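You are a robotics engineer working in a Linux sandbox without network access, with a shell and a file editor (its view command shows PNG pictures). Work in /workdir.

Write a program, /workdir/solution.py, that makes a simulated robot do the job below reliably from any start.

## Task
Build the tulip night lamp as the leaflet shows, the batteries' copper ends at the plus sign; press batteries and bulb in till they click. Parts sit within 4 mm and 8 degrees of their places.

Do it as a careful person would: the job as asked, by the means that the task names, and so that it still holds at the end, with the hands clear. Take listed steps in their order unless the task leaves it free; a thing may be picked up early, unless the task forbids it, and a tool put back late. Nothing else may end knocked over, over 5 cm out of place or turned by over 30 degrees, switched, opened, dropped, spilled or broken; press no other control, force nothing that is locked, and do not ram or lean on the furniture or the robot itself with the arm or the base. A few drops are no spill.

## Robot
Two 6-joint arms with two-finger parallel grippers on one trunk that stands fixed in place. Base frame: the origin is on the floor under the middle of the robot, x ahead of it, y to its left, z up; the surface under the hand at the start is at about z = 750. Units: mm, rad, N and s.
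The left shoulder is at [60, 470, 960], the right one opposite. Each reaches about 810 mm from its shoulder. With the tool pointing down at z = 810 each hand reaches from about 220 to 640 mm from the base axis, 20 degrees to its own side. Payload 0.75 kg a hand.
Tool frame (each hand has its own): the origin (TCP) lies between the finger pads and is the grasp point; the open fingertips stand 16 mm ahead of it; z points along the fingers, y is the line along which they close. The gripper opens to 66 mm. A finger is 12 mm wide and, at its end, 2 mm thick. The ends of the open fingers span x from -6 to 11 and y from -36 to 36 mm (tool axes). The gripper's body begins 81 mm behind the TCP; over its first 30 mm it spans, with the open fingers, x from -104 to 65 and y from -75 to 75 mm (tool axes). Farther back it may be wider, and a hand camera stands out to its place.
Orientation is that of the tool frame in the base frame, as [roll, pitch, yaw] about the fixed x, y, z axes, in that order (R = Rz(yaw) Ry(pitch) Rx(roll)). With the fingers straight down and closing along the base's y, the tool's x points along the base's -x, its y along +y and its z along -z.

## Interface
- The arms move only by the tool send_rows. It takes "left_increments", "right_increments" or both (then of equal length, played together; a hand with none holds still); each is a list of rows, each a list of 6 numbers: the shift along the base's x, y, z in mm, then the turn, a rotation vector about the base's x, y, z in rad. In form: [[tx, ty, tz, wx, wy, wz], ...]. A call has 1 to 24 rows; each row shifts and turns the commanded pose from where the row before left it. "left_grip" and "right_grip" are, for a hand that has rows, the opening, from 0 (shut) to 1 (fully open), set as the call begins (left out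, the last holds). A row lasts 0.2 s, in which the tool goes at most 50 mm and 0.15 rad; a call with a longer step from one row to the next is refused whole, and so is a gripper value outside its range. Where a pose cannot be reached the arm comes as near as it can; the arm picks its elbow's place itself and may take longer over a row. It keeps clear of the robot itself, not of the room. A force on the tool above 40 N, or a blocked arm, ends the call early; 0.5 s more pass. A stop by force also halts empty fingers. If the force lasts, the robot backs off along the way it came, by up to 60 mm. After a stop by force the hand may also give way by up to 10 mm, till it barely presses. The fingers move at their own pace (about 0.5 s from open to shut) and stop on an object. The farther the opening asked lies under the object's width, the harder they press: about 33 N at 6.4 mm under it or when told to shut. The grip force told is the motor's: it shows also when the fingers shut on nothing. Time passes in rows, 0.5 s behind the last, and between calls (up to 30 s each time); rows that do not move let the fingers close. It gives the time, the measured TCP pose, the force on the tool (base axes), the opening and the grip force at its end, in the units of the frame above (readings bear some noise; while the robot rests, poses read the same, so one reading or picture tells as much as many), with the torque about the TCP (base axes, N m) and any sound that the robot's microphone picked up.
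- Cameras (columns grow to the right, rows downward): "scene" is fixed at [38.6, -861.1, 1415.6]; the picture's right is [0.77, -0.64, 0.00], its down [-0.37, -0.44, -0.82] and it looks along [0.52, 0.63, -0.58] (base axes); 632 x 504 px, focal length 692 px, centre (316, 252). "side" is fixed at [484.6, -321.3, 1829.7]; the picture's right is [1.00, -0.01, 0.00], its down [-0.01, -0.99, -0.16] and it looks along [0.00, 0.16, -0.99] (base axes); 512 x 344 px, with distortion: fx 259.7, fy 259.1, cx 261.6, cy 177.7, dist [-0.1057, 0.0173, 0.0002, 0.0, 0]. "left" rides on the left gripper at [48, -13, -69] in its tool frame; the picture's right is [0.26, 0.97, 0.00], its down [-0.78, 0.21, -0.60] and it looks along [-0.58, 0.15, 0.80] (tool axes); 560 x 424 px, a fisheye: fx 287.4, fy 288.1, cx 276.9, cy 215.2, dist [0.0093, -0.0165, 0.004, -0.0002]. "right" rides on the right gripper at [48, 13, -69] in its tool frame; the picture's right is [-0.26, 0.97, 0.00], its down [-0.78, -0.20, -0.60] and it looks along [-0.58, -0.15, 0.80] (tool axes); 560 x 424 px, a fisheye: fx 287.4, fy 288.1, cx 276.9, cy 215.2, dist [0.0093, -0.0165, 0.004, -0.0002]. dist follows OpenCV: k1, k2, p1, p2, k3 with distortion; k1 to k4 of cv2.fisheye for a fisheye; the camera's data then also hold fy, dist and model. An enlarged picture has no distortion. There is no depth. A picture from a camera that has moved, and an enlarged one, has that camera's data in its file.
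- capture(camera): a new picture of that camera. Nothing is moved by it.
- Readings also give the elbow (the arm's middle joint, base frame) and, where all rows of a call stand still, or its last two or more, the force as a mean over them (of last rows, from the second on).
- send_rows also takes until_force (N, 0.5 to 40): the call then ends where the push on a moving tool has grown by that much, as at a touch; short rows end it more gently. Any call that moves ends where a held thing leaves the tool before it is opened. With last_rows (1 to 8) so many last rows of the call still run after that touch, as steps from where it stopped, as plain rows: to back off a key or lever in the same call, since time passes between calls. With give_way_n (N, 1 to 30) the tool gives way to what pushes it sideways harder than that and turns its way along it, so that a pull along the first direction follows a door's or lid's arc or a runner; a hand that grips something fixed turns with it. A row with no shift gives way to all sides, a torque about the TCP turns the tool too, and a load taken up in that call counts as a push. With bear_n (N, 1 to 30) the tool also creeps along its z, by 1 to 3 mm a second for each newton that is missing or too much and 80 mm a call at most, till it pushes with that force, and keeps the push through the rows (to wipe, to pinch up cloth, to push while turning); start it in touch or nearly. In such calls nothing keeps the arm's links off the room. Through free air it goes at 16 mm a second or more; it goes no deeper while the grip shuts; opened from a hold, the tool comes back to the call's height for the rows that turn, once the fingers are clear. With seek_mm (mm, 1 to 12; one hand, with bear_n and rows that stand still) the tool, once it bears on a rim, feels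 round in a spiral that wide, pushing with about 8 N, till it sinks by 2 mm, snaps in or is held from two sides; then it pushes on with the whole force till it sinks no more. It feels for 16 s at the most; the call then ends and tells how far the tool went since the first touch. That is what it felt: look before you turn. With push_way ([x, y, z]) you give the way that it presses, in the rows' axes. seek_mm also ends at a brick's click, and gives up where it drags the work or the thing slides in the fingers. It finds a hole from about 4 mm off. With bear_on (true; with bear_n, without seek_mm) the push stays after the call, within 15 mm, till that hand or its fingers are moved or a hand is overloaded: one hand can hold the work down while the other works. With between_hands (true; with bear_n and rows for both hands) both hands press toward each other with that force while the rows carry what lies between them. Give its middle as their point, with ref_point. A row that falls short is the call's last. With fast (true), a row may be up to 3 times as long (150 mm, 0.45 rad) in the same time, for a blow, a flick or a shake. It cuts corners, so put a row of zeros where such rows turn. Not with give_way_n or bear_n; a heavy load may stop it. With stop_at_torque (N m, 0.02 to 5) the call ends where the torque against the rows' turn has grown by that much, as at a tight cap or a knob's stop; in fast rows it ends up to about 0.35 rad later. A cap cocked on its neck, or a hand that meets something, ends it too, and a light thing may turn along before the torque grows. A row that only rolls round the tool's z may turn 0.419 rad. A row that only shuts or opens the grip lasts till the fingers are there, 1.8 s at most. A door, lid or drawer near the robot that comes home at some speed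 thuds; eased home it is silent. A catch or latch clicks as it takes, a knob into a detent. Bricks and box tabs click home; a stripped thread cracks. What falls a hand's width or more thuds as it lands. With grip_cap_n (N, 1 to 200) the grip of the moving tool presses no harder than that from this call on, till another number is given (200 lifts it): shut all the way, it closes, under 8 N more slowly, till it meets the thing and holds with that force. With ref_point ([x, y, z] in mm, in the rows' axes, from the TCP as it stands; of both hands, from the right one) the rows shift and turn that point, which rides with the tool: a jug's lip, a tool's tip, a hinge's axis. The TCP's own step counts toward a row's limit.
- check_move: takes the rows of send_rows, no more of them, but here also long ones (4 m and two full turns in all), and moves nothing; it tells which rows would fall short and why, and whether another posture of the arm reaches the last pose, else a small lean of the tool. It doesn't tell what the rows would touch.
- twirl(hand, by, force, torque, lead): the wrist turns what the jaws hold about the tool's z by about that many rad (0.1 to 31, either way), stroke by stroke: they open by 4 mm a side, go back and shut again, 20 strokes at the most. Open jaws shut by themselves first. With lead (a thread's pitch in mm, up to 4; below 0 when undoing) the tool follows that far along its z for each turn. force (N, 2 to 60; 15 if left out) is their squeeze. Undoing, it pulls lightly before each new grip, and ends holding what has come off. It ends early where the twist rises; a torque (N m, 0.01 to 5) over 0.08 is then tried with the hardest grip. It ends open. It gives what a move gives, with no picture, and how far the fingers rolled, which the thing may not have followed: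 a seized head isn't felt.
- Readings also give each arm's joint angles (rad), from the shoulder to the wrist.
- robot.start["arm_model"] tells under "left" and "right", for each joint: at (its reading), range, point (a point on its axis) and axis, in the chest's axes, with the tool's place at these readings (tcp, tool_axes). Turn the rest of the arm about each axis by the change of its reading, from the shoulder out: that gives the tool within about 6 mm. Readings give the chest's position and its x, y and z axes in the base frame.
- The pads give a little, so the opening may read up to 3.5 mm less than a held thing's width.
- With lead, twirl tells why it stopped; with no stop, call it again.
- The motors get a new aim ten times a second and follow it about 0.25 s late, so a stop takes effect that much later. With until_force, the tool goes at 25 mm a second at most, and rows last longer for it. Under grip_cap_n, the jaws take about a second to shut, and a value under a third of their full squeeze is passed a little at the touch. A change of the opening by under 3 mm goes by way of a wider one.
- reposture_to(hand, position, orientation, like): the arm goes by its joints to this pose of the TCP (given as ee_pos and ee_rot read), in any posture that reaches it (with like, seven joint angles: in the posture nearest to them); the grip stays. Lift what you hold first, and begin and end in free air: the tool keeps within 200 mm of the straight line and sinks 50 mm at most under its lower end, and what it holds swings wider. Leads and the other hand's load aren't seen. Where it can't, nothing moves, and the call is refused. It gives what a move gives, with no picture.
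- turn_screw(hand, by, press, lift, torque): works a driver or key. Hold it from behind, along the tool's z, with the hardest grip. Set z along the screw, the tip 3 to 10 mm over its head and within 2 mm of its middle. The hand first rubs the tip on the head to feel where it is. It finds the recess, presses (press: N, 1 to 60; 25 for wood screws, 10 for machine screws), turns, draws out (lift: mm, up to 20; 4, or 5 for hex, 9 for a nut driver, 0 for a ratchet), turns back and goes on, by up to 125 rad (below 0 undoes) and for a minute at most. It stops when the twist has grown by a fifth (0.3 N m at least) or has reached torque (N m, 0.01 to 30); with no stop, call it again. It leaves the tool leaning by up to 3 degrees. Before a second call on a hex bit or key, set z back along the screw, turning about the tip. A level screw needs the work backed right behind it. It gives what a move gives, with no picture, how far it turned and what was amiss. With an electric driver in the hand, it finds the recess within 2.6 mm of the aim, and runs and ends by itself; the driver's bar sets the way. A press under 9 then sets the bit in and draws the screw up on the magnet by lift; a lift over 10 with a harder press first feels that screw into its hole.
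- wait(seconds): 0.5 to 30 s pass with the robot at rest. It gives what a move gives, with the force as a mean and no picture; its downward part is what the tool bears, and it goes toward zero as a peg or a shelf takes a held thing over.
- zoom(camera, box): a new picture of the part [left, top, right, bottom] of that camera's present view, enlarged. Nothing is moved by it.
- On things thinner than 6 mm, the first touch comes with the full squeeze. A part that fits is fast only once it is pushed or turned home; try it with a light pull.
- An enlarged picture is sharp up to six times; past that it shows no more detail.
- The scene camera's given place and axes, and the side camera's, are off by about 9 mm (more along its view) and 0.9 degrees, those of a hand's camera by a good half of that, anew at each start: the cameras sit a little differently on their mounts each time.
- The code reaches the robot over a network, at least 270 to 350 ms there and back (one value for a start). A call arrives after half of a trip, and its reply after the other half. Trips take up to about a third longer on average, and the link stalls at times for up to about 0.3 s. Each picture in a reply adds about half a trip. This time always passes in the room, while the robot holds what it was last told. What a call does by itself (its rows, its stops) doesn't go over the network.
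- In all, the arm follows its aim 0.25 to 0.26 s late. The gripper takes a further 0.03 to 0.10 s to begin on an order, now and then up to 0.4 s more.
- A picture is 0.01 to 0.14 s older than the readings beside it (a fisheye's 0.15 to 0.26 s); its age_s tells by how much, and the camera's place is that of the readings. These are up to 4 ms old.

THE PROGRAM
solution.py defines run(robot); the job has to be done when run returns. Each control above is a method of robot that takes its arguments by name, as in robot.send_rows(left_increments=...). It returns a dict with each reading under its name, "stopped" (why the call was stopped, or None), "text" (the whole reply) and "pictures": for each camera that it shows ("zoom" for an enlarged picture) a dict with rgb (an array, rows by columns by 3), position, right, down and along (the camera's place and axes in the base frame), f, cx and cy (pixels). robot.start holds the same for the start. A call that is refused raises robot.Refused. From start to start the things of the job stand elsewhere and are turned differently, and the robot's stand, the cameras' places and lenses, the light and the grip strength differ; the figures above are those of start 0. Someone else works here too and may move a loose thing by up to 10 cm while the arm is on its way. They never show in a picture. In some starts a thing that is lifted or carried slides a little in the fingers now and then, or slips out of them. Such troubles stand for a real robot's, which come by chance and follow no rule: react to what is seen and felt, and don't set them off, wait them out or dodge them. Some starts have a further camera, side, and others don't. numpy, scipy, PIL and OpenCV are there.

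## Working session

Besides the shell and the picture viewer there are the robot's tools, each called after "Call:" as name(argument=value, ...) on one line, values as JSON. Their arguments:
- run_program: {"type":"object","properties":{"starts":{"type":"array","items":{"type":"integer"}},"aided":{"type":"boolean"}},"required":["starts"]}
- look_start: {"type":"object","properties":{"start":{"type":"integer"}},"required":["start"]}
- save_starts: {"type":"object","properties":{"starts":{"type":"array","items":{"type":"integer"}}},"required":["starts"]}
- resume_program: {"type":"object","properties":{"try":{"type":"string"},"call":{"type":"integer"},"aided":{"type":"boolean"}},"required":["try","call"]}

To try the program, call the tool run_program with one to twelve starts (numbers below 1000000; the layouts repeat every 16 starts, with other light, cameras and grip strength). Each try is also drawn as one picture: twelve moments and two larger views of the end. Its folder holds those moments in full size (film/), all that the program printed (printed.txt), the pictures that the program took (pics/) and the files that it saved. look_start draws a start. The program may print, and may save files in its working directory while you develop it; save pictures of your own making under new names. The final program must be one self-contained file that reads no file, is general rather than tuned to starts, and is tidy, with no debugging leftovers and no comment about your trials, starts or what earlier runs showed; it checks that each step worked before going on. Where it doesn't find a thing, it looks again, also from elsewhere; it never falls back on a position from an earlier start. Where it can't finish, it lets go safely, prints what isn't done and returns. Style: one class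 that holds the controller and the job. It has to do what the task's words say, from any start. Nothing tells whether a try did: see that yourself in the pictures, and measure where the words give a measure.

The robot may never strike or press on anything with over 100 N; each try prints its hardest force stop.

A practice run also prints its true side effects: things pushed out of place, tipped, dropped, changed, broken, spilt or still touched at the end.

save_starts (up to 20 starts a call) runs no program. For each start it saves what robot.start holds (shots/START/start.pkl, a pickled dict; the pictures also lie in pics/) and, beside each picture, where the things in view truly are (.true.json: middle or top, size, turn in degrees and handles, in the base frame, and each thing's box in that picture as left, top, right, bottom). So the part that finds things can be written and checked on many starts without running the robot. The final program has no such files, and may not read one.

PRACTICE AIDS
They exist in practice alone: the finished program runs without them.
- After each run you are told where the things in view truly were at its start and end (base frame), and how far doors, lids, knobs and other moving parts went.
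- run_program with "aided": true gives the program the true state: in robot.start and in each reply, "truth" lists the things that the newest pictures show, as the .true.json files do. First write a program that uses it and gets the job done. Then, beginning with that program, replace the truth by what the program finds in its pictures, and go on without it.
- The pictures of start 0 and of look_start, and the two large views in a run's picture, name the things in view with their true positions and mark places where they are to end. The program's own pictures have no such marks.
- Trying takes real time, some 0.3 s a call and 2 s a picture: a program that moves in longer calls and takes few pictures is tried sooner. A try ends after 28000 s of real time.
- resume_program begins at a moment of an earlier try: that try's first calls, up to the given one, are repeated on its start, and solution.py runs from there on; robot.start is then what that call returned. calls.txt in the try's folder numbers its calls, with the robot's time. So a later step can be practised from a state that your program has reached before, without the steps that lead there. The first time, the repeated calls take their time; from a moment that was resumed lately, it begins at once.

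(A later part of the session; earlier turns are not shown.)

```bash
cd /workdir && cat src/d_vision.py src/e_reach.py
```

```text
# ---------------------------------------------------------------- pictures


def ramp(x, zero, one):
    return np.clip((x - zero) / (one - zero), 0, 1)


def band(x, a, b, c, d):
    return ramp(x, a, b) * ramp(x, d, c)


COLOURS = {
    'wood': lambda h, s, v: band(h, 14, 22, 42, 52) * ramp(s, .22, .36) * ramp(v, .08, .16),
    'pale': lambda h, s, v: band(h, 8, 18, 44, 56) * ramp(s, .07, .17) * ramp(v, .08, .16),
    'knob': lambda h, s, v: band(h, 14, 22, 40, 48) * ramp(s, .26, .55) * ramp(v, .12, .25),
    'black': lambda h, s, v: ramp(s + v, .8, .58),
    'red': lambda h, s, v: band(h, -20, -10, 8, 16) * ramp(s, .45, .6) * ramp(v, .12, .2),
    'green': lambda h, s, v: band(h, 75, 90, 130, 145) * ramp(s, .2, .32) * ramp(v, .05, .1),
    'stem': lambda h, s, v: band(h, 112, 128, 165, 178) * ramp(s, .2, .35) * ramp(v, .04, .09),
    'hole': lambda h, s, v: 1 - v,
    'teal': lambda h, s, v: band(h, 162, 174, 198, 210) * ramp(s, .22, .38) * ramp(v, .06, .12),
    'copper': lambda h, s, v: band(h, 0, 8, 23, 29) * ramp(s, .42, .58) * ramp(v, .12, .22),
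    'pink': lambda h, s, v: band(h, -48, -38, -14, -4) * ramp(s, .18, .3) * ramp(v, .1, .2),
    'gold': lambda h, s, v: band(h, 28, 36, 62, 75) * ramp(s, .22, .4) * ramp(v, .12, .22),
    'cream': lambda h, s, v: band(h, 36, 43, 65, 85) * band(s, .05, .12, .4, .55) * ramp(v, .25, .42),
    'white': lambda h, s, v: ramp(s, .2, .1) * ramp(v, .25, .42),
    'glass': lambda h, s, v: np.sqrt(v * (1 - s)),
    'any': lambda h, s, v: .6 + 0 * v,
}


def member(colour, rgb):
    """How well each pixel fits a colour's name, from 0 to 1."""
    h, s, v = cv2.split(cv2.cvtColor(rgb.astype(np.float32) / 255, cv2.COLOR_RGB2HSV))
    return COLOURS[colour](np.where(h > 270, h - 360, h), s, v).astype(np.float32)


def colour_gains(rgb):
    """The gains that take the cast out of a camera's greys."""
    pixels = cv2.GaussianBlur(rgb.astype(np.float32), (0, 0), 2).reshape(-1, 3)
    greys = pixels[(np.ptp(pixels, axis=1) < .2 * pixels.max(1)) & (pixels.max(1) > 25)]
    return np.median(greys.mean(1, keepdims=True) / greys, 0) * np.float32([1, 1.01, .99])


def tint(view, colour, blur):
    """Where a view shows a colour, blurred by so many pixels."""
    key = colour, round(max(.6, blur), 1)
    if key not in view.tints:
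        view.tints[key] = cv2.GaussianBlur(member(colour, view.tone) * (1 - view.mask), (0, 0), key[1])
    return view.tints[key]


def lens_of(picture):
    return Record(f=np.array([picture['f'], picture.get('fy', picture['f'])]),
                  centre=np.array([picture['cx'], picture['cy']]),
                  k=np.array(picture['dist']) if picture.get('model') == 'fisheye' else None)


def camera_of(picture):
    u, _, vt = np.linalg.svd(np.array([picture[axis] for axis in ('right', 'down', 'along')]).T)
    return pose(u @ vt, picture['position'])


def bend(k, t):
    return t * (1 + t ** 2 * (k[0] + t ** 2 * (k[1] + t ** 2 * (k[2] + t ** 2 * k[3]))))


def project(lens, points):
    """Pixels of points given in the camera's axes."""
    flat, depth = points[..., :2], points[..., 2:]
    if lens.k is None:
        return flat / np.maximum(depth, 1e-3) * lens.f + lens.centre
    r = norm(flat, axis=-1, keepdims=True) + 1e-9
    return flat / r * bend(lens.k, np.arctan2(r, depth)) * lens.f + lens.centre


def pixels_of(view, points):
    return project(view.lens, apply(inv(view.T), points))


def rays_of(view, pixels):
    """Directions of sight, in the base frame."""
    flat = (np.asarray(pixels, float) - view.lens.centre) / view.lens.f
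    r = norm(flat, axis=-1, keepdims=True) + 1e-9
    t = np.arctan(r) if view.lens.k is None else r - (bend(view.lens.k, r) - r)
    return np.concatenate([flat / r * np.sin(t), np.cos(t)], -1) @ view.T[:3, :3].T


def sample(image, pixels, outside=None):
    at = np.asarray(pixels, np.float32)
    border = dict(borderMode=cv2.BORDER_REPLICATE) if outside is None else dict(borderValue=outside)
    return cv2.remap(image, at[..., 0], at[..., 1], cv2.INTER_LINEAR, **border)


def covered(view, pixels):
    """Whether pixels lie outside the picture or behind the fingers."""
    return sample(view.mask, pixels, 1.) > .3


# ---------------------------------------------------------------- fitting a shape to pictures

FINEST = .7
SHEEN = 1.8
FEWEST = 10
ALIKE = 8
LEANING = [8, 8, 8, .2, .2, .2]


def find_edges(view, shape, T, reach, others):
    """For each point of the shape's outline, the likeliest edge within reach pixels across it."""
    seen = inv(view.T) @ T
    points, tangents, ways, colours = outline(shape, inv(seen)[:3, 3], [(s, inv(T) @ P) for s, P in others])
    pixels = project(view.lens, apply(seen, points))
    keep = ~covered(view, pixels[None])[0] if len(points) else np.zeros(0, bool)
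    if keep.sum() < 8:
        return None
    points, tangents, ways, colours, pixels = (a[keep] for a in (points, tangents, ways, colours, pixels))
    across = unit(project(view.lens, apply(seen, points + .05 * tangents)) - pixels)[:, ::-1] * (1, -1)
    across *= np.sign(((project(view.lens, apply(seen, points + .05 * ways)) - pixels) * across).sum(1))[:, None]
    sheen = int(2 * SHEEN / view.grain)
    offsets = np.arange(-int(2 * reach) - 7 - sheen, int(2 * reach) + 8) / 2
    tone = sample(view.tone, pixels[:, None] + across[:, None] * offsets[None, :, None])
    fits = np.zeros(tone.shape[:2], np.float32)
    for colour in set(colours):
        fits[colours == colour] = member(colour, tone[colours == colour])
    inside = np.maximum(fits, .45 * np.maximum.accumulate(fits, 1))
    tone, fits, inside, offsets = tone[:, sheen:], fits[:, sheen:], inside[:, sheen:], offsets[sheen:]
    slope = norm(tone[:, 7:-3] - tone[:, 3:-7], axis=2)
    worth = (slope / (slope + 12) * inside[:, :-10] * (1 - .7 * fits[:, 10:]))[:, 1:-1]
    worth *= (slope[:, 1:-1] >= slope[:, :-2]) & (slope[:, 1:-1] > slope[:, 2:])
    offsets = offsets[6:-6]
    best, row = np.argmax(worth * np.exp(-.7 * (offsets / reach) ** 2), 1), np.arange(len(points))
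    a, b, c = (slope[row, best + i] for i in range(3))
    offset = offsets[best] + np.clip(.25 * (a - c) / np.minimum(a - 2 * b + c, -1e-6), -.25, .25)
    return Record(points=points, across=across, colours=colours, worth=worth[row, best],
                  targets=pixels + across * offset[:, None])


def misfit(view, edges, T):
    """The edges' distances from the outline, and how these change with the shape's pose."""
    seen = inv(view.T) @ T
    pixels = project(view.lens, apply(seen, edges.points))
    moved = project(view.lens, apply(seen, edges.points + .01 * np.eye(3)[:, None]))
    G = ((moved - pixels) * edges.across).sum(2).T / .01
    return ((edges.targets - pixels) * edges.across).sum(1), np.hstack([G, np.cross(edges.points, G)])


def coarser(view, point, grain):
    """The view with pixels no finer than grain mm at the point; its own grain is told."""
    own = norm(point - view.T[:3, 3]) / view.lens.f[0]
    k = min(1., own / grain)
    tone, mask = (cv2.resize(image, None, fx=k, fy=k, interpolation=cv2.INTER_AREA)
                  for image in (view.tone, view.mask))
    lens = Record(f=view.lens.f * k, centre=(view.lens.centre + .5) * k - .5, k=view.lens.k)
    return Record(lens=lens, T=view.T, tone=tone, mask=mask, tints={}, grain=own / k)


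def fit(views, shape, T, error, spreads, others=(), pivot=np.eye(4)):
    """The shape's pose, as the first view has it, that best explains the edges in all the views.

    It is drawn toward the pose T, which is up to error mm off and is trusted to the six spreads along and about
    the axes of a pivot in its own frame. Each further camera may be a little off, and each view may swell or
    shrink the outline.
    """
    plays = [1e-3] + [1. if view.arm is views[0].arm else 3. for view in views[1:]]
    spreads = np.concatenate([spreads] + [[play, play, play, .5, .5] for play in plays])
    start, own = T, np.zeros((len(views), 5))
    trust = block_diag(pivot[:3, :3].T, pivot[:3, :3].T, np.eye(own.size))
    trust[:3, 3:6] = np.cross(pivot[:3, 3], pivot[:3, :3].T)
    trust /= spreads[:, None]
    for reach in [error, *np.geomspace(error, FINEST, 2 + int(1.6 * np.log(error / FINEST))), FINEST]:
        scaled = [coarser(view, apply(T, shape.middle), reach / 4) for view in views]
        found = [find_edges(view, shape, shifted(T, slip), max(2.5, (reach + shape.fuzz) / view.grain), others)
                 for view, slip in zip(scaled, own[:, :3])]
        for width in (2.5, 1.5, 1.):
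            off = inv(start) @ T
            rates = [trust @ block_diag(off[:3, :3], off[:3, :3], np.eye(own.size))]
            misses = [-np.r_[untwist(inv(pivot) @ off @ pivot), own.ravel()] / spreads]
            for i, (view, edges) in enumerate(zip(scaled, found)):
                if edges is None:
                    continue
                r, J = misfit(view, edges, shifted(T, own[i, :3]))
                fuzzy = (edges.colours == 'pink') & (shape.fuzz > 0)
                blur = np.hypot(1, fuzzy * shape.fuzz / view.grain)
                edges.good = (abs(r) < np.maximum(1.3 * blur, .45 / view.grain)) & (edges.worth > .07)
                swell = np.c_[~fuzzy, fuzzy] * blur[:, None]
                r -= swell @ own[i, 3:]
                weight = np.sqrt(np.minimum(3 * edges.worth, 1) / ALIKE) / (1 + (r / width / blur) ** 2) / blur
                rate = np.c_[J, np.kron(np.eye(len(views))[i], np.c_[J[:, :3] @ T[:3, :3].T, swell])]
                rates.append(rate * weight[:, None])
                misses.append(r * weight)
            rates = np.vstack(rates)
            doubt = inv(rates.T @ rates)
            step = doubt @ rates.T @ np.concatenate(misses)
            T, own = T @ twist(step[:6]), own + step[6:].reshape(-1, 5)
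    good, colours = (found[0].good, found[0].colours) if found[0] else np.zeros((2, 0))
    hits, counts = np.array([(good[colours == c].sum(), (colours == c).sum()) for c in set(colours)] or [(0, 0)]).T
    weakest = ((hits + FEWEST) / (counts + FEWEST)).min()
    return Record(T=T, view=views[0], share=hits.sum() / (len(good) + FEWEST) * min(1, .55 + weakest), weakest=weakest,
                  even=np.mean(hits / (counts + FEWEST)), count=len(good), doubt=doubt[:6, :6], edges=found, slips=own[:, :3], scaled=scaled)


def likeness(view, shape, poses, width):
    """How well the shape's colours fill its outline, for many poses that look much alike."""
    seen = inv(view.T) @ np.asarray(poses)
    points, _, ways, colours = outline(shape, inv(seen[len(seen) // 2])[:3, 3])
    pick = slice(None, None, max(1, len(points) // 120))
    points, ways, colours = points[pick], ways[pick], colours[pick]
    total = np.zeros(len(seen))
    for colour, sign in product(set(colours) - {'any'}, (1, -1)):
        at = (points - sign * width * ways)[colours == colour]
        pixels = project(view.lens, np.einsum('kij,nj->kni', seen[:, :3, :3], at) + seen[:, None, :3, 3])
        total += sign * sample(tint(view, colour, width / 2 / view.grain), pixels, 0.).sum(1)
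    return total / max(1, len(points))


def search(view, shape, starts, error, count=1, turn=0.):
    """The few poses at which the shape's colours match best, each within error mm and a turn of one of the starts."""
    middle = apply(starts[0], shape.middle)
    steps, scaled, found = np.linspace(-error, error, 11), coarser(view, middle, error / 16), []
    shifts = np.array(list(product(steps, steps, steps[2::3]))) @ frame(middle - view.T[:3, 3]).T
    for T in starts:
        poses = np.tile(T, (len(shifts), 1, 1))
        poses[:, :3, 3] += shifts
        scores = likeness(scaled, shape, poses, min(error / 4, 2.5 * shape.step))
        found.append((scores.max(), poses[scores.argmax()]))
    best = [T for _, T in sorted(found, key=lambda item: -item[0])[:count]]
    if error < 9:
        return best
    turns = {-2 * turn / 3, 0, 2 * turn / 3}
    return [search(view, shape, [swung(T, apply(T, shape.middle), Z * a) for a in turns], error / 3, 1, turn / 3)[0]
            for T in best]


def turn_to_marks(view, shape, T):
    """The pose turned about its axis if that clearly brings the shape's marks onto their colours."""
    poses = T @ np.array(spins(shape.headings, 2 * np.pi / shape.turns))
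    scaled, total = coarser(view, T[:3, 3], .5), 0
    for colour, points in shape.marks:
        pixels = pixels_of(scaled, np.array([apply(P, points) for P in poses]))
        total += sample(tint(scaled, colour, 1.5 / scaled.grain), pixels, 0.).sum(1)
    total[0] += .1 + .25 * np.ptp(total)
    return poses[np.argmax(total)]


def onto_stem_end(view, T, pinch, others):
    """A held tulip's pose, swung about the pinch till its tip is where the view shows the stem to end."""
    eye, heights = view.T[:3, 3], np.arange(-60, 36, .5)
    line, across = apply(T, heights[:, None] * Z), unit(np.cross(T[:3, 2], eye - pinch))
    pixels = pixels_of(view, np.array([line + across * side for side in (-3.2, -.4, 0, .4, 3.2)]))
    tone, unseen = sample(view.tone, pixels), covered(view, pixels).any(0)
    middle = tone[1:4].mean(0, keepdims=True)
    contrast = norm(tone[[0, 4]] - middle, axis=2).min(0)
    end = np.argmin(np.cumsum(member('stem', middle)[0] * contrast / (contrast + 8) * ~unseen - .2))
    best = min((swung(T, pinch, across * a) for a in np.arange(-120, 121) * .003),
               key=lambda P: angle(P[:3, 3] - eye, line[end] - eye))
    sight = spread(best[:3, 3], eye, 3)[1:]
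    hidden = any(distance(part, apply(inv(P), sight)).min() < 1.5 for shape, P in others for part in opaque(shape))
    return T if hidden or heights[end] > 33 or unseen[max(0, end - 3)] and heights[end] > 0 else best


def patches(view, colour, radius, level):
    """Places at a level where the view shows a patch of that colour and about that size, best first."""
    cell = max(2.5, radius / 8)
    xs, ys = np.arange(170, 700, cell), np.arange(-330, 330, cell) + view.T[1, 3]
    grid = np.stack(np.broadcast_arrays(xs[:, None], ys[None], level), -1)
    image = sample(tint(view, colour, .6), pixels_of(view, grid), 0.)
    inside, around = (cv2.GaussianBlur(image, (0, 0), k * radius / cell) for k in (.6, 1.5))
    score = inside - around
    peaks = np.argwhere((score > .04) & (score == cv2.dilate(score, np.ones((int(2 * radius / cell),) * 2))))
    return [grid[i, j] for i, j in sorted(peaks, key=lambda peak: -score[tuple(peak)])]


def tipped(shape, T):
    """The pose tipped about the shape's telling patch, in the ways in which it may lean on something."""
    if shape.turns == ROUND and abs(T[2, 2]) < .7:
        turns = [np.cross(T[:3, 2], Z) * by for by in (-.75, -.38, .38, .75)]
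    else:
        turns = [turn[:3, 0] * by for by, count in ((.33, 6), (.66, 10)) for turn in spins(count)]
    return [swung(T, apply(T, shape.sign[2]), by) for by in turns]


def recognise(view, shape, starts, error, others, spreads, may_lean=False):
    """The best fit of a shape from any of the starts, which differ in heading; its marks then set the heading.

    A loose part that fits badly is also tried as if it leant on something.
    """
    turn, reach = np.pi / len(starts) * (len(starts) > 1), 3 + shape.radius / 20
    found = search(view, shape, starts, error, 3, turn)
    results = [fit([view], shape, T, reach, spreads, others) for T in found]
    if may_lean and max(result.share for result in results) < .78:
        leaning = [P for T in (starts if shape.turns == ROUND else found) for P in tipped(shape, T)]
        results += [fit([view], shape, T, 1.3 * reach, LEANING, others)
                    for T in search(view, shape, leaning, error, 4, turn)]
    best = max(results, key=lambda result: result.share + .04 * any(result is r for r in results[:len(found)]))
    return fit([view], shape, turn_to_marks(view, shape, best.T), 2, spreads, others) if shape.marks else best


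def unexplained(view, point, colour, others):
    """Whether none of the others is in front of a point, and none of that colour behind it."""
    eye = view.T[:3, 3]
    line = np.linspace(eye, point + (point - eye) * (point[2] - TABLE) / (eye[2] - point[2]), 200)
    for shape, T in others:
        alike = shape.sign and shape.sign[0] == colour.replace('knob', 'wood')
        points = apply(inv(T), line if alike else line[line[:, 2] >= point[2] + 15])
        if any(distance(part, points).min(initial=9) < (6 if alike else 1) for part in opaque(shape)):
            return False
    return True

# ---------------------------------------------------------------- the gripper and the room around it

OPEN = 66.
FINGER = [np.array([(x, y, z) for z, across, through in sections for x in across for y in through], float)
          for sections in ([(16, (-5, 10), (0, 2.5)), (-32, (-21, 20), (5.5, 24)), (-54, (-26, 22), (8, 25))],
                           [(-34, (0, 22), (5.5, 24)), (-42, (0, 28), (6, 25)), (-50, (0, 28), (7, 25)),
                            (-66, (-24, 21), (8, 25))])]


def blend(points, count):
    """Points along all straight lines between the given ones."""
    share = np.linspace(0, 1, count)[:, None, None, None]
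    return (points[:, None] * share + points[None] * (1 - share)).reshape(-1, points.shape[1])


def finger_mask(lens, mount, gap, size):
    """The pixels of a hand's camera that its fingers or its lens's rim cover."""
    mask = np.ones(size, np.uint8)
    cv2.circle(mask, tuple(int(c) for c in lens.centre), 296, 0, -1)
    for corners, side in product(FINGER, (-1, 1)):
        pixels = project(lens, apply(inv(mount), blend((corners + Y * gap / 2) * (1, side, 1), 7)))
        cv2.fillConvexPoly(mask, cv2.convexHull(np.round(pixels).astype(np.int32)), 1)
    return cv2.dilate(mask, np.ones((5, 5), np.uint8)).astype(np.float32)


@lru_cache
def gripper(hand, gap):
    """Balls (x, y, z, radius) that fill the gripper, in the tool's axes."""
    finger = []
    for back in (1, 4, 8, 13, 20, 30, 42, 58, 76):
        inner, outer = .117 * back, min(2.2 + .47 * back, 26)
        r = (outer - inner) / 2
        row = np.linspace(max(-5.5 - .29 * back, -25) + r, min(10.5 + .22 * back, 26) - r, 5 if back < 10 else 3)
        finger += [(x, gap / 2 + inner + r, 16 - back, r) for x in row]
    body = [(x, y, -92, 14) for x in (-10, 10) for y in range(-63, 64, 21)]
    body += [(x, y, z, 19) for x, z in ((-50, -116), (-72, -119), (-89, -109)) for y in (-10, 10)]
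    body += [(x, 13 if hand == 'right' else -13, z, r) for x, z, r in ((51, -80, 16), (30, -87, 10))]
    body += [(-10, 0, -120, 32), (-6, 0, -160, 38), (0, 0, -200, 42)]
    return np.vstack([finger, np.array(finger) * (1, -1, 1, 1), body])


def arm_balls(shoulder, tools, balls):
    """For each tool pose, the tool's balls and those of the forearm, in the base frame."""
    q = inverse(shoulder, tools)
    elbows = shoulder + Rotation.from_euler('ZY', q[:, :2]).apply(UPPER_ARM)
    forearm = np.linspace(tools[:, :3, 3] - HAND * tools[:, :3, 2], elbows, 6, axis=1)[:, 1:]
    centres = np.concatenate([balls[..., :3] @ tools[:, :3, :3].swapaxes(1, 2) + tools[:, None, :3, 3], forearm], 1)
    sizes = np.c_[np.broadcast_to(balls[..., 3], (len(q), balls.shape[-2])), np.full((len(q), 5), 42)]
    return np.dstack([centres, sizes])


def room(balls, things, floor=TABLE, enough=30.):
    """Each ball's gap to the floor and the things, as far as it is not more than enough."""
    centres, sizes = balls[..., :3].reshape(-1, 3), balls[..., 3].ravel()
    gaps = np.minimum(centres[:, 2] - sizes - floor, enough)
    for thing in things:
        hull = apply(thing.T, thing.shape.hull)
        close = np.flatnonzero(np.maximum(hull.min(0) - centres, centres - hull.max(0)).max(1) < gaps + sizes)
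        local = apply(inv(thing.T), centres[close])
        for part in thing.shape.pieces if len(close) else []:
            near = norm(local - part.centre, axis=1) - part.radius < gaps[close] + sizes[close]
            gaps[close[near]] = np.minimum(gaps[close[near]], distance(part, local[near]) - sizes[close[near]])
    return gaps.reshape(balls.shape[:-1])


def strain(shoulder, T, leeway=0.):
    """How awkward a tool pose is for an arm; infinite means out of reach, by more than the leeway in rad."""
    q = inverse(shoulder, T)
    stretch = norm(T[..., :3, 3] - HAND * T[..., :3, 2] - shoulder, axis=-1)
    spare = np.minimum(q - LOWEST, HIGHEST - q)
    cost = ((np.maximum(0, stretch - 555) / 25) ** 2 + 2 * (np.maximum(0, 1 - spare / .35) ** 2).sum(-1)
            + .1 * q[..., 3] ** 2 + .05 * q[..., 5] ** 2)
    return np.where((stretch > 595 + 100 * leeway) | (spare.min(-1) < -leeway), np.inf, cost)


def dead_band(shoulder, q):
    """How far each joint's aim runs ahead of it before it moves."""
    T, _, points = chain(shoulder, q)
    lever = np.hypot(*(points[3] + 80 * T[:3, 2] - shoulder)[:2])
    return np.array([3, 6 + lever / 52, 6.2, 3.8, 4, 2.6]) / 1000


def slant(shoulder, T):
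    """A way down to a pose on which none of the three big joints rests: the joints' rates and the shift."""
    J = jacobian(shoulder, inverse(shoulder, T), T[:3, 3] - HAND * T[:3, 2])[:3, :3]
    levers = norm(J, axis=0)
    down = np.linalg.solve(J, -Z) * levers
    rates = np.where(down < -1e-6, -1, 1) * np.maximum(abs(down), .3) / levers
    return rates, J @ rates


def sweep(shoulder, vias, step):
    """Joint angles through the vias, setting off and stopping gently, with at most step mm from one to the next."""
    path = []
    for a, b in zip(vias, vias[1:]):
        poses = [forward(shoulder, q) for q in np.linspace(a, b, 7)]
        length = 6 * max(norm(step_between(A, B) * [1, 1, 1, 260, 260, 260]) for A, B in zip(poses, poses[1:]))
        count = int(np.ceil(length / step)) + 2 if length > .1 else 0
        pace = np.minimum(np.minimum(np.arange(count), np.arange(count)[::-1]) + 1, 3)
        path += [a + (b - a) * share for share in np.cumsum(pace) / max(1, pace.sum())]
    return path


# ---------------------------------------------------------------- ways to hold the parts


def holds(width, point, depth, leans, openings=(12, 6), headings=(0,)):
    """Tool poses in a part's frame that pinch it at a point, so deep along the fingers.

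    At a lean of 0 the fingers point down the part's axis; a positive lean lowers the camera. Each lean, in
    degrees, comes with its cost.
    """
    found = []
    for (lean, cost), (rank, opening), heading in product(leans.items(), enumerate(openings), headings):
        R = rot(Z * np.radians(heading)) @ rot(-Y * np.radians(lean)) @ DOWN
        found.append(Record(T=pose(R, point - R @ (2.5, 0, depth)), point=point, width=width,
                            gap=min(OPEN, width + opening), cost=cost + 1.5 * rank))
    return found


def handling(ways, reach_in, entry, hover, mouth=0, stop=-2, push=0, within=1., squeeze=200, shut=0., give=6,
             soft=False, catch=0):
    """How a part is handled.

    The fingers go reach_in mm straight down around it. It is carried to its seat no lower than hover mm above it,
    begins to enclose other parts at the height mouth, goes straight down from the height entry and is aimed at
    the height stop. push is the most force its click may take, and it has to be within so many mm of the seat's
    axis. The fingers press with at most squeeze N and shut to a share of its width; the opening may then read
    give mm less than that width. A soft part is squashed. Within catch mm of its seat it is never drawn back.
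    """
    return Record(holds=ways, reach_in=reach_in, entry=entry, hover=hover, mouth=mouth, stop=stop, push=push,
                  within=within, squeeze=squeeze, shut=shut, give=give, soft=soft, catch=catch)


STEEP_LEANS = (45, 14), (135, 14), (150, 12), (180, 10), (200, 11)


def battery_holds():
    return [hold for tilt, depth in ((0, 11), (15, 12), (30, 13.5), (45, 15))
            for hold in holds(14, Z * 0, depth, {lean + way * tilt: (tilt / 25) ** 2
                                                 for lean in (-90, 90) for way in (-1, 1)})]


def ring_holds():
    """The ring is pinched across its tube, beside the bow, or less well across tube and bow.

    The steep leans serve to turn it over by way of its side.
    """
    usual = [hold for tilt, depth, cost in ((0, 9, 0), (15, 10.5, .2), (30, 12.5, 2))
             for width, y, headings, extra in ((26, 2.5, (90, 270), 0), (34, -4.5, (0, 180), 2.5))
             for hold in holds(width, np.array([0, y, 8]), depth, {-tilt: 1.5 * cost + extra, tilt: cost + extra},
                               (13, 7), headings)]
    return usual + [hold for (side, heading), (lean, depth) in product(((-1, 90), (1, 270)), STEEP_LEANS)
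                    for hold in holds(26, Z * 7, depth, {side * lean: 9}, (11,), (heading,))]


STRADDLES = holds(16, Z * 15, 16, {0: 0, 12: .5, 24: 1.5}, (4,), range(0, 360, 20))
BULB_LEANS = {45: 1, 55: 0, 65: .2, 75: 1, 90: 1.5, 110: 1, 130: 2, -45: 4, -60: 3, -75: 2.5, -90: 1.5, -110: 1, -130: 2}
TULIP_LEANS = {0: .6, 15: .1, 25: 0, 33: .1, 40: .5, 48: 2.5, 57: 4, 70: 6}
HANDLING = {
    'battery': handling(battery_holds(), 14, 14, 45, push=30, within=.6),
    'deck': handling(holds(55.6, Z * 16, 10, {0: .3, 12: 0, 24: .5, 36: 2}, (11,), range(0, 120, 15)), 18, 16, 40),
    'bulb': handling(holds(16, Z * 35, 12.5, BULB_LEANS), 14, 17, 42, push=30),
    'tulip': handling(holds(25, Z * 91, 7, TULIP_LEANS, (11, 5)), 26, 26, 134, mouth=110,
                      squeeze=12, give=17, soft=True),
    'dome': handling(holds(15.8, Z * 157, 7, {0: 1, 12: .3, 22: 0, 32: .4, 42: 1.5}, (20,)), 22, 12, 138,
                     mouth=114, within=1.2),
    'ring': handling(ring_holds(), 16, 28, 52, stop=2, within=.7, shut=.93, soft=True, catch=19),
}
```

```bash
cd /workdir && sed -n 1,480p src/f_job.py
```

```text
# ---------------------------------------------------------------- the job

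ERROR_SPREADS = np.array([.012, .012, .012, .05, .05, .05, 4, 4, 4, .01, .01, .01, 5, 5, 1.5])
STOCK = {'tulip': 3, 'deck': 1, 'dome': 1, 'battery': 2, 'bulb': 1, 'ring': 1}
LOOKOUTS = {'left': (260, 70), 'right': (-520, -330, -140)}
LEAFLET_PLACES = [shifted(spin(yaw), (x, y, TABLE))
                  for x, y, yaw in product(range(760, 470, -10), range(-360, 361, 20), (-.2, -.1, 0, .1, .2))]
SURE, FAIR, GONE = .68, .55, .25
ON_TABLE = [4, 4, 3, .007, .007, .015]
LOOSE = [6, 6, 6, .1, .1, .15]
IN_HAND = [1.3, .8, 4, .04, .1, .04]


def new_thing(kind, T):
    return Record(kind=kind, shape=SHAPES[kind], T=T, seat=T, views=[], failures=[])


def middle_of(thing):
    return apply(thing.T, thing.shape.middle)


def grounded(shape, T):
    """The pose shifted so that the shape's middle is over the origin and its lowest point level with it."""
    return shifted(T, -np.r_[apply(T, shape.middle)[:2], apply(T, shape.hull)[:, 2].min()])


def resting(thing):
    """The ways a part may next rest on a level surface at the origin; only an overturned ring has more than one."""
    rests = [rest for rest, _ in thing.shape.rests]
    rests = rests[:1] if len(rests) == 1 or thing.kind == 'ring' and thing.T[2, 2] > -.4 else rests[:0:-1]
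    return [grounded(thing.shape, np.eye(4) if rest[2, 2] > .9 else rest) for rest in rests]


def slipped(stopped):
    return 'left the tool' in str(stopped)


def misplacement(shape, T, seat):
    """How far, in mm and degrees, a part at T is from a seat."""
    off = inv(seat) @ T
    turn = 0 if shape.turns == ROUND else abs(wrap(yaw_of(off), 2 * np.pi / shape.turns))
    return norm(off[:3, 3]), np.degrees(max(angle(off[:3, 2], Z), turn))


class LampBuilder:
    """Moves the arms, keeps track of the things on the table and builds the lamp."""

    def __init__(self, robot):
        self.robot = robot
        self.arms = [Record(name=hand, shoulder=SHOULDERS[hand], slack=np.zeros(6), error=np.zeros(15), load=None,
                            lag=np.zeros(6), parked=False) for hand in ('right', 'left')]
        self.things = [new_thing('stand', np.eye(4)), new_thing('unseen', np.eye(4))]
        self.lamp, self.sightings, self.discord, self.clicked = [], [], 0, False
        self.floor = 945.
        self.random = np.random.default_rng(0)
        self.read(robot.start)
        for arm, other in zip(self.arms, self.arms[::-1]):
            picture = robot.start['pictures'][arm.name]
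            arm.other, arm.lens, arm.size = other, lens_of(picture), picture['rgb'].shape[:2]
            arm.mount, arm.gains = inv(self.tool(arm)) @ camera_of(picture), colour_gains(picture['rgb'])

    # ------------------------------------------------------------ moving

    def read(self, reply):
        self.reply = reply
        self.clicked |= any(sound in str(reply.get('heard')) for sound in ('click', 'snap'))
        for arm in self.arms:
            arm.q, arm.gap = joints_read(arm.name, reply), reply[arm.name + '_finger_gap']
            arm.push, arm.squeeze = reply[arm.name + '_force'][2], reply[arm.name + '_grip_force']

    def joints(self, arm):
        return arm.q + arm.error[:6]

    def tool(self, arm):
        return forward(arm.shoulder, self.joints(arm))

    def mount(self, arm):
        return arm.mount @ twist(arm.error[6:12])

    def send(self, arm, rows, gap=None, **options):
        """Plays rows on one arm, and sets its opening; gives the reason if they were stopped.

        The robot may report a lightly pinched part as gone while it is still held; the next look settles that.
        """
        if gap is not None:
            options[arm.name + '_grip'] = float(np.clip(gap / OPEN, 0, 1))
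        arm.parked, start = False, self.tool(arm)
        for first in range(0, len(rows), 24):
            options[arm.name + '_increments'] = np.round(rows[first:first + 24], 5).tolist()
            self.read(self.robot.send_rows(**options))
            self.trace('send', arm, rows)
            stopped, options = self.reply['stopped'], {}
            if arm.load and (arm.gap < 3 or slipped(stopped) and not HANDLING[arm.load.kind].shut):
                self.lose(arm)
            if stopped:
                arm.slack, arm.lag = np.zeros((2, 6))
                return stopped
        arm.lag = arm.lag + np.sum(rows, 0) - step_between(start, self.tool(arm))
        return None

    def follow(self, arm, path, gap=None):
        """Runs through joint angles; each joint's aim leads by its dead band, so that it does not stick."""
        q, rows = self.joints(arm), []
        aim = forward(arm.shoulder, q + arm.slack)
        for goal in path:
            moves = abs(goal - q) > 1.5e-3
            arm.slack = np.where(moves, np.sign(goal - q) * dead_band(arm.shoulder, goal), arm.slack)
            q, before = np.where(moves, goal, q), aim
            aim = forward(arm.shoulder, q + arm.slack)
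            row = step_between(before, aim)
            count = int(max(norm(row[:3]) / 48, norm(row[3:]) / .145)) + 1
            rows += [row / count] * count
        stopped = self.send(arm, rows + [np.zeros(6)], gap)
        if slipped(stopped) and arm.load and path:
            return self.follow(arm, path[norm(path - self.joints(arm), axis=1).argmin() + 1:])
        return stopped

    def line(self, arm, poses, step=10.):
        """Joint angles that take the tool along straight lines through the poses."""
        path = []
        for start, goal in zip(poses, poses[1:]):
            count = int(norm(step_between(start, goal) * [1, 1, 1, 200, 200, 200]) / step) + 1
            path += [inverse(arm.shoulder, between(start, goal, k / count)) for k in range(1, count + 1)]
        return path

    def rise(self, arm, height):
        start = self.tool(arm)
        return self.follow(arm, self.line(arm, [start, shifted(start, Z * height)]))

    def nudge(self, arm, shift):
        """Shifts the tool without turning it, which the arm does most finely."""
        count = int(norm(shift) / 6) + 1
        stopped = self.send(arm, [np.r_[shift / count, 0, 0, 0]] * count + [np.zeros(6)])
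        return None if slipped(stopped) and arm.load else stopped

    def glide(self, arm, goal, point, within):
        """Comes down on a slant until a point that rides with the tool is over the place where the goal puts it.

        A joint that turns back sticks at first, so a goal that has been passed is flown at anew.
        """
        if strain(arm.shoulder, goal, .07) == np.inf:
            return False
        rates, way = slant(arm.shoulder, goal)
        for attempt in range(12):
            now, allowed = self.tool(arm), within * (1 + attempt / 8)
            shift = apply(goal, point) - apply(now, point)
            ahead = (inverse(arm.shoulder, shifted(now, shift - 1.5 * Z)) - self.joints(arm))[:3] / rates
            skewed = norm(step_between(now, goal)[3:]) > .026 + .003 * attempt
            if np.hypot(*shift[:2]) < allowed and -5 < shift[2] < 3 and not skewed:
                return True
            if skewed or ahead.min() < -2 * within:
                poses = [now, shifted(goal, -np.clip(ahead.max(), 20, 30) * way), shifted(goal, -8 * way)]
                stopped = self.follow(arm, self.line(arm, poses, 7))
            else:
                short = np.clip(.35 * ahead.min(), 0, 4) if norm(shift) > 5 else 0
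                stopped = self.nudge(arm, shift - way * short)
            if stopped or arm.push > 9:
                break
        return False

    def sink(self, arm, goal, point, step, force=5):
        """Goes straight down to the goal in steps; gives the height above it at which something held it up."""
        arm.lag, self.clicked = np.zeros(6), False
        left = whole = apply(goal, point) - apply(self.tool(arm), point)
        for _ in range(int(abs(whole[2]) / step) + 5):
            drop = -left[2] / np.ceil(max(-left[2], .1) / step)
            behind = .2 * min(0, whole[2] - left[2] + 30) - arm.lag[2]
            if drop < .7 or behind > (4 if arm.push > force else 13) or self.clicked:
                break
            stopped = self.nudge(arm, np.r_[np.clip(left[:2], -.25 * drop, .25 * drop), -drop])
            left = apply(goal, point) - apply(self.tool(arm), point)
            if stopped:
                break
        return -left[2]

    def relax(self, arm):
        """Takes back the push that has built up since the tool began to sink."""
        if arm.lag[2] < -1.5:
            self.send(arm, [-arm.lag / 3] * 3)

    def balls(self, arm, gap=None):
        """Balls that fill the gripper, at its opening or the given one, and its load."""
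        balls = gripper(arm.name, round(gap or arm.gap))
        if arm.load is None:
            return balls
        skin = apply(arm.held, arm.load.shape.skin)
        return np.vstack([balls, np.c_[skin, np.ones(len(skin))]])

    def besides(self, *things):
        """Everything that stands on the table but these."""
        skip = things + tuple(arm.load for arm in self.arms)
        return [thing for thing in self.things if all(thing is not other for other in skip)]

    def clearance(self, arm, tools, gap=None):
        """For each tool pose, the least gap between the arm with its load and everything else."""
        own = arm_balls(arm.shoulder, tools, self.balls(arm, gap))
        theirs = arm_balls(arm.other.shoulder, self.tool(arm.other)[None], self.balls(arm.other))[0]
        large, theirs = own[:, own[0, :, 3] > 8, None], theirs[theirs[:, 3] > 8]
        apart = norm(large[..., :3] - theirs[:, :3], axis=3) - large[..., 3] - theirs[:, 3]
        return np.minimum(room(own, self.besides(), self.floor).min(1), apart.min((1, 2)) - 25)

    def raised(self, arm, T, level):
        """The tool's pose lifted to a level, and drawn in as far as that takes."""
        inward = unit((arm.shoulder - T[:3, 3]) * (1, 1, 0))
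        poses = np.array([shifted(T, Z * max(0, level - T[2, 3]) + inward * back) for back in range(0, 200, 10)])
        return poses[np.argmax(strain(arm.shoulder, poses) < np.inf)]

    def unfold(self, arm):
        """Bends an elbow that is stretched past straight, which rows cannot do."""
        now = self.tool(arm)
        nearer = shifted(now, 50 * unit((arm.shoulder - now[:3, 3]) * (1, 1, 0)))
        q = inverse(arm.shoulder, self.raised(arm, nearer, now[2, 3] + 20)) - arm.error[:6]
        goal = forward(SHOULDERS[arm.name], q)
        self.read(self.robot.reposture_to(hand=arm.name, position=goal[:3, 3].tolist(),
                                          orientation=Rotation.from_matrix(goal[:3, :3]).as_euler('xyz').tolist(),
                                          like=np.insert(q * JOINT_SIGNS[arm.name], 2, 0).tolist()))
        self.trace('unfolded', arm.q, q)
        arm.slack = np.zeros(6)

    def travel(self, arm, goal, then=(), gap=None):
        """Goes to a pose through free air, by the lowest way that keeps clear, and then along a path."""
        for _ in range(3):
            if arm.q[2] < LOWEST[2]:
                self.unfold(arm)
        ends, routes = np.array([self.tool(arm), goal]), []
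        at_ends = self.clearance(arm, ends, gap)
        for level in range(790, 1200, 25):
            vias = np.array([ends[0], self.raised(arm, ends[0], level), self.raised(arm, goal, level), goal])
            vias = np.clip(inverse(arm.shoulder, vias), LOWEST - .1, HIGHEST + .1)
            path = sweep(arm.shoulder, vias, 28 if arm.load else 40) + [vias[-1]]
            tools = np.array([forward(arm.shoulder, q) for q in path])
            away = norm(tools[:, None, :3, 3] - ends[:, :3, 3], axis=2)
            wanted = np.minimum(25, (at_ends - 2 + .15 * away).min(1))
            routes.append((min(0, (self.clearance(arm, tools, gap) - wanted).min()), -level, path))
            if routes[-1][0] == 0:
                break
        return self.follow(arm, max(routes)[2] + list(then), gap)

    def fly_in(self, arm, goal, height, gap=None):
        """Travels to a height over the goal and starts down the slant toward it."""
        way = slant(arm.shoulder, goal)[1]
        poses = [shifted(goal, -24 * way + Z * max(0, height - 24)), shifted(goal, -24 * way), shifted(goal, -13 * way)]
        return self.travel(arm, poses[0], self.line(arm, poses, 14), gap)

    def park(self, arm):
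        if not arm.parked:
            self.travel(arm, pose(DOWN, (290, arm.shoulder[1] * .92, 1075)))
            arm.parked = True

    # ------------------------------------------------------------ looking

    def look(self, arm, points=None, margin=0.):
        """A view from a hand's camera: the whole of it, or enlarged on some points and a margin around them."""
        view = Record(arm=arm, q=arm.q, lens=arm.lens, T=self.tool(arm) @ self.mount(arm), tints={},
                      mask=finger_mask(arm.lens, self.mount(arm), arm.gap, arm.size))
        if points is None:
            picture = self.robot.capture(camera=arm.name)['pictures'][arm.name]
        else:
            size = np.array(arm.size[::-1])
            pixels = np.clip(pixels_of(view, points), 0, size)
            spare = arm.lens.f[0] * margin / norm(points.mean(0) - view.T[:3, 3])
            half = np.clip(np.ptp(pixels, axis=0).max() / 2 + spare, 46, 180)
            centre = np.clip((pixels.min(0) + pixels.max(0)) / 2, half, size - half)
            corners = [int(c) for c in np.r_[centre - half, centre + half]]
            picture = self.robot.zoom(camera=arm.name, box=corners)['pictures']['zoom']
            view.lens = lens_of(picture)
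            grid = np.stack(np.meshgrid(*(np.arange(n) for n in picture['rgb'].shape[1::-1])), -1)
            view.mask = sample(view.mask, project(arm.lens, rays_of(view, grid) @ view.T[:3, :3]))
        view.tone = cv2.GaussianBlur(picture['rgb'] * arm.gains, (0, 0), .6)
        self.trace('look', view)
        return view

    def look_at(self, arm, things, margin):
        return self.look(arm, np.vstack([apply(thing.T, thing.shape.hull) for thing in things]), margin)

    def hiding(self, thing=None):
        """The shapes that may hide a thing."""
        for arm in self.arms:
            if arm.load:
                arm.load.T = self.tool(arm) @ arm.held
        return [(other.shape, other.T) for other in self.things
                if other is not thing and other.kind not in ('stand', 'unseen')]

    def vantages(self, arm, point, near, far, aside=0.):
        """Free postures from which the camera sees the point past the fingers, each with its strain and its ray."""
        mount, found = self.mount(arm), []
        heading = np.arctan2(*(point - arm.shoulder)[1::-1])
        ranges = [(-2.6, 2.6), (-.5, 1.), (-.4, .4), (-aside, aside), (-.4 - aside / 4, -.35), (near, far)]
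        for yaw, tilt, lean, across, down, reach in self.random.uniform(*np.transpose(ranges), (700, 6)):
            R = rot(Z * (heading + yaw)) @ rot([lean, -tilt, 0]) @ DOWN
            ray = R @ mount[:3, :3] @ unit(np.array([across, down, 1]))
            if ray[2] < -.5:
                found.append(Record(T=pose(R, point - reach * ray - R @ mount[:3, 3]), ray=ray, reach=reach))
        tools = np.array([v.T for v in found])
        for v, q, cost in zip(found, inverse(arm.shoulder, tools), strain(arm.shoulder, tools)):
            v.q, v.cost = q, cost
        return [v for v, gap in zip(found, self.clearance(arm, tools, OPEN)) if gap > 20 and v.cost < 4]

    def survey(self, arms):
        """Yields whole views of the table from above; each further round strays more from the usual lookouts."""
        for stray, arm in product((0, .5, 1), arms):
            self.park(arm.other)
            lookouts = sorted(LOOKOUTS[arm.name], key=lambda y: abs(y - self.tool(arm)[1, 3]))
            for y, tilt in product(lookouts, (0, .3)):
                x, across, yaw = self.random.uniform(-1, 1, 3) * stray * (40, 80, .8)
                R = rot(Z * (.2 * np.arctan2(y - arm.shoulder[1], 240) + yaw)) @ rot(-Y * tilt) @ DOWN
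                self.travel(arm, pose(R, (310 + 100 * tilt + x, y + across, 1075)), gap=4)
                yield self.look(arm)

    def detect(self, view, kind, thing=None):
        """Looks closely at the likeliest unexplained patches of a kind's colour; gives the best that is one.

        A part that has gone astray may rest in any way, and on top of something.
        """
        shape, others, results = SHAPES[kind], self.hiding(thing), []
        (colour, radius, patch), astray = shape.sign, thing is not None and kind in STOCK and not self.built(thing)
        for level, (rest, headings) in product((0, 26, 52), shape.rests) if astray else [(0, shape.rests[0])]:
            offset = apply(rest, patch)
            places = [place for place in patches(view, colour, radius, TABLE + level + offset[2])
                      if unexplained(view, place, colour, others)
                      and (not level or room(np.r_[place, shape.radius], self.besides(thing), 0, 1) < 0)]
            for place in places[:3]:
                starts = [pose(p=place) @ turn @ shifted(rest, -offset) for turn in spins(headings)]
                close = self.look(view.arm, np.vstack([apply(T, shape.hull) for T in starts]), 12 + 12 * astray)
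                result = recognise(close, shape, starts, 12 + radius / 4, others, [8, 8, 8, .07, .07, .15],
                                   astray or abs(rest[2, 2]) < .7)
                self.trace('fit', 'detect', new_thing(kind, starts[0]), result)
                buried = kind in STOCK and apply(result.T, shape.hull)[:, 2].min() < TABLE - 14
                if result.share > SURE and not buried:
                    results.append(result)
                    if result.share > .8 or not astray:
                        return result
        return max(results, key=lambda result: result.share, default=None)

    # ------------------------------------------------------------ calibration

    def camera(self, arm, q, error):
        return forward(SHOULDERS[arm.name] + error[12:], q + error[:6]) @ arm.mount @ twist(error[6:12])

    def mismatch(self, sighting, error, T):
        return sighting.weight @ untwist(inv(self.camera(sighting.arm, sighting.q, error) @ sighting.seen) @ T)

    def adjust(self):
        """Solves for both arms' joint offsets, camera mounts and shoulders, and for the landmarks' places."""
        marks = list({id(s.mark): s.mark for s in self.sightings}.values())

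        def unpack(x):
            errors = {arm.name: error for arm, error in zip(self.arms, x[:30].reshape(2, 15) * ERROR_SPREADS)}
            return errors, {id(mark): shifted(spin(yaw), (a, b, TABLE))
                            for mark, (a, b, yaw) in zip(marks, x[30:].reshape(-1, 3))}

        def residuals(x):
            errors, places = unpack(x)
            return np.concatenate([x[:30]] + [self.mismatch(s, errors[s.arm.name], places[id(s.mark)])
                                              for s in self.sightings])

        start = [arm.error / ERROR_SPREADS for arm in self.arms] + [np.r_[m.T[:2, 3], yaw_of(m.T)] for m in marks]
        solved = least_squares(residuals, np.concatenate(start), method='lm', ftol=1e-4)
        errors, places = unpack(solved.x)
        for arm in self.arms:
            arm.error = errors[arm.name]
            arm.shoulder = SHOULDERS[arm.name] + arm.error[12:]
        for mark in marks:
            mark.T = places[id(mark)]
        self.discord = 2 * solved.cost

    def note_sighting(self, thing, result):
        """Adds a sighting; if it contradicts the arm's earlier ones of that landmark, it replaces them."""
        view, noise = result.view, result.doubt + np.diag([.4] * 3 + [.003] * 3) ** 2
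        sighting = Record(arm=view.arm, q=view.q, kind=thing.kind, mark=thing.mark, seen=inv(view.T) @ result.T,
                          weight=np.linalg.cholesky(inv(noise)).T)
        before = self.discord
        self.sightings.append(sighting)
        self.adjust()
        self.trace('sighting', self.discord - before)
        if self.discord > before + 25:
            self.sightings = [s for s in self.sightings if s.arm is not view.arm or s.kind != thing.kind] + [sighting]
            sighting.mark = thing.mark = Record(T=result.T)
            self.adjust()
        thing.T = thing.mark.T

    def sensitivity(self, arm, q, T):
        """How a sighting of a landmark at T changes with each of the arm's errors and with the landmark's place."""
        sighting = Record(arm=arm, q=q, seen=inv(self.camera(arm, q, arm.error)) @ T, weight=np.diag([2.] * 3 + [200.] * 3))
        return np.array([self.mismatch(sighting, arm.error + d * ERROR_SPREADS * 1e-3, T) * 1e3 for d in np.eye(15)[:12]]
                        + [sighting.weight[i] * size for i, size in ((0, 100), (1, 100), (5, 1))]).T

    def landmark(self, arm, kind):
        """Finds a large thing before the arm is calibrated."""
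        for view in self.survey([arm]):
            result = self.detect(view, kind)
            if result:
                thing = new_thing(kind, result.T)
                thing.mark = Record(T=result.T)
                self.note_sighting(thing, result)
                return thing
        raise RuntimeError(f'the {kind} was not found')

    def calibrate(self, arm, thing, count):
        """Looks at a landmark from the postures that tell most about the arm's errors."""
        for _ in range(count + 7):
            rates = [self.sensitivity(arm, s.q, s.mark.T) for s in self.sightings if s.arm is arm]
            doubt = inv(np.eye(15) + sum(J.T @ J for J in rates))
            options = [v for v in self.vantages(arm, thing.T[:3, 3], 230, 450, .5)
                       if thing.T[0, 3] + v.ray[0] * 90 / v.ray[2] > 270]
            for v in options:
                J = self.sensitivity(arm, v.q - arm.error[:6], thing.T)
                v.spread = J @ doubt @ J.T
                v.worth = np.linalg.slogdet(np.eye(6) + v.spread)[1] - .6 * abs(v.q - self.joints(arm)).max()
            if not options:
                return
            best = max(options, key=lambda v: v.worth)
            fresh = not any(s.arm is arm and s.mark is thing.mark for s in self.sightings)
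            error = np.clip(np.sqrt(np.trace(best.spread[:3, :3])), 25 if fresh else 8, 45)
            self.travel(arm, best.T)
            view, spreads = self.look_at(arm, [thing], error), [error] * 3 + [error / 200] * 3
            result = recognise(view, thing.shape, [thing.T], error, [], spreads)
            self.trace('fit', 'cal', thing, result)
            if result.share < SURE:
                result = self.detect(self.look(arm), thing.kind)
            if result:
                self.note_sighting(thing, result)
            if sum(s.arm is arm and s.mark is thing.mark for s in self.sightings) >= count:
                return

    # ------------------------------------------------------------ finding things

    def take_stock(self):
        """Calibrates both arms and finds everything on the table."""
        right, left = self.arms
        self.foot = self.landmark(right, 'foot')
        self.calibrate(right, self.foot, 6)
        self.board = self.landmark(left, 'board')
        self.calibrate(left, self.board, 4)
        self.calibrate(left, self.foot, 2)
        self.board.T = self.board.mark.T
        leaflet, scores = new_thing('leaflet', LEAFLET_PLACES[0]), 0
        self.lamp = [self.foot]
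        self.things += [self.foot, self.board, leaflet] + [new_thing('tulip', self.board.T @ pose(p=p)) for p in RACK]
        for view in self.survey([left, right]):
            scores += likeness(coarser(view, leaflet.T[:3, 3], 4), leaflet.shape, LEAFLET_PLACES, 10)
            leaflet.T = LEAFLET_PLACES[np.argmax(scores)]
            for kind in STOCK:
                while kind in self.missing() and (result := self.detect(view, kind)):
                    self.things.append(new_thing(kind, result.T))
            if not self.missing():
                break
        else:
            raise RuntimeError('not found: ' + ', '.join(self.missing()))
        self.things = [thing for thing in self.things if thing.kind != 'unseen']
        self.floor = TABLE + 12
        self.find(self.foot)

    def of_kind(self, kind):
        return [thing for thing in self.things if thing.kind == kind]

    def missing(self):
        return [kind for kind, count in STOCK.items() if len(self.of_kind(kind)) < count]

    def put(self, thing, T):
        """Notes a thing's pose, with the least turn that its symmetry allows; the parts of the lamp keep together."""
        T = max(T @ np.array(spins(thing.shape.turns)), key=lambda P: (P * thing.T)[:3, :3].sum())
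        change = T @ inv(thing.T)
        for part in self.lamp if self.built(thing) else [thing]:
            part.T = change @ part.T

    def built(self, thing):
        return any(thing is part for part in self.lamp)

    def track(self, view, thing, error):
        """Refines the pose of a thing that is about where it was; tells whether it is, or None if in doubt."""
        spreads = ON_TABLE if self.built(thing) else LOOSE
        result = fit([view] + thing.views, thing.shape, thing.T, error, spreads, self.hiding(thing))
        self.trace('fit', 'track', thing, result)
        if result.share > FAIR:
            self.put(thing, result.T)
            return True
        return False if result.share < GONE and result.count > 25 else None
```

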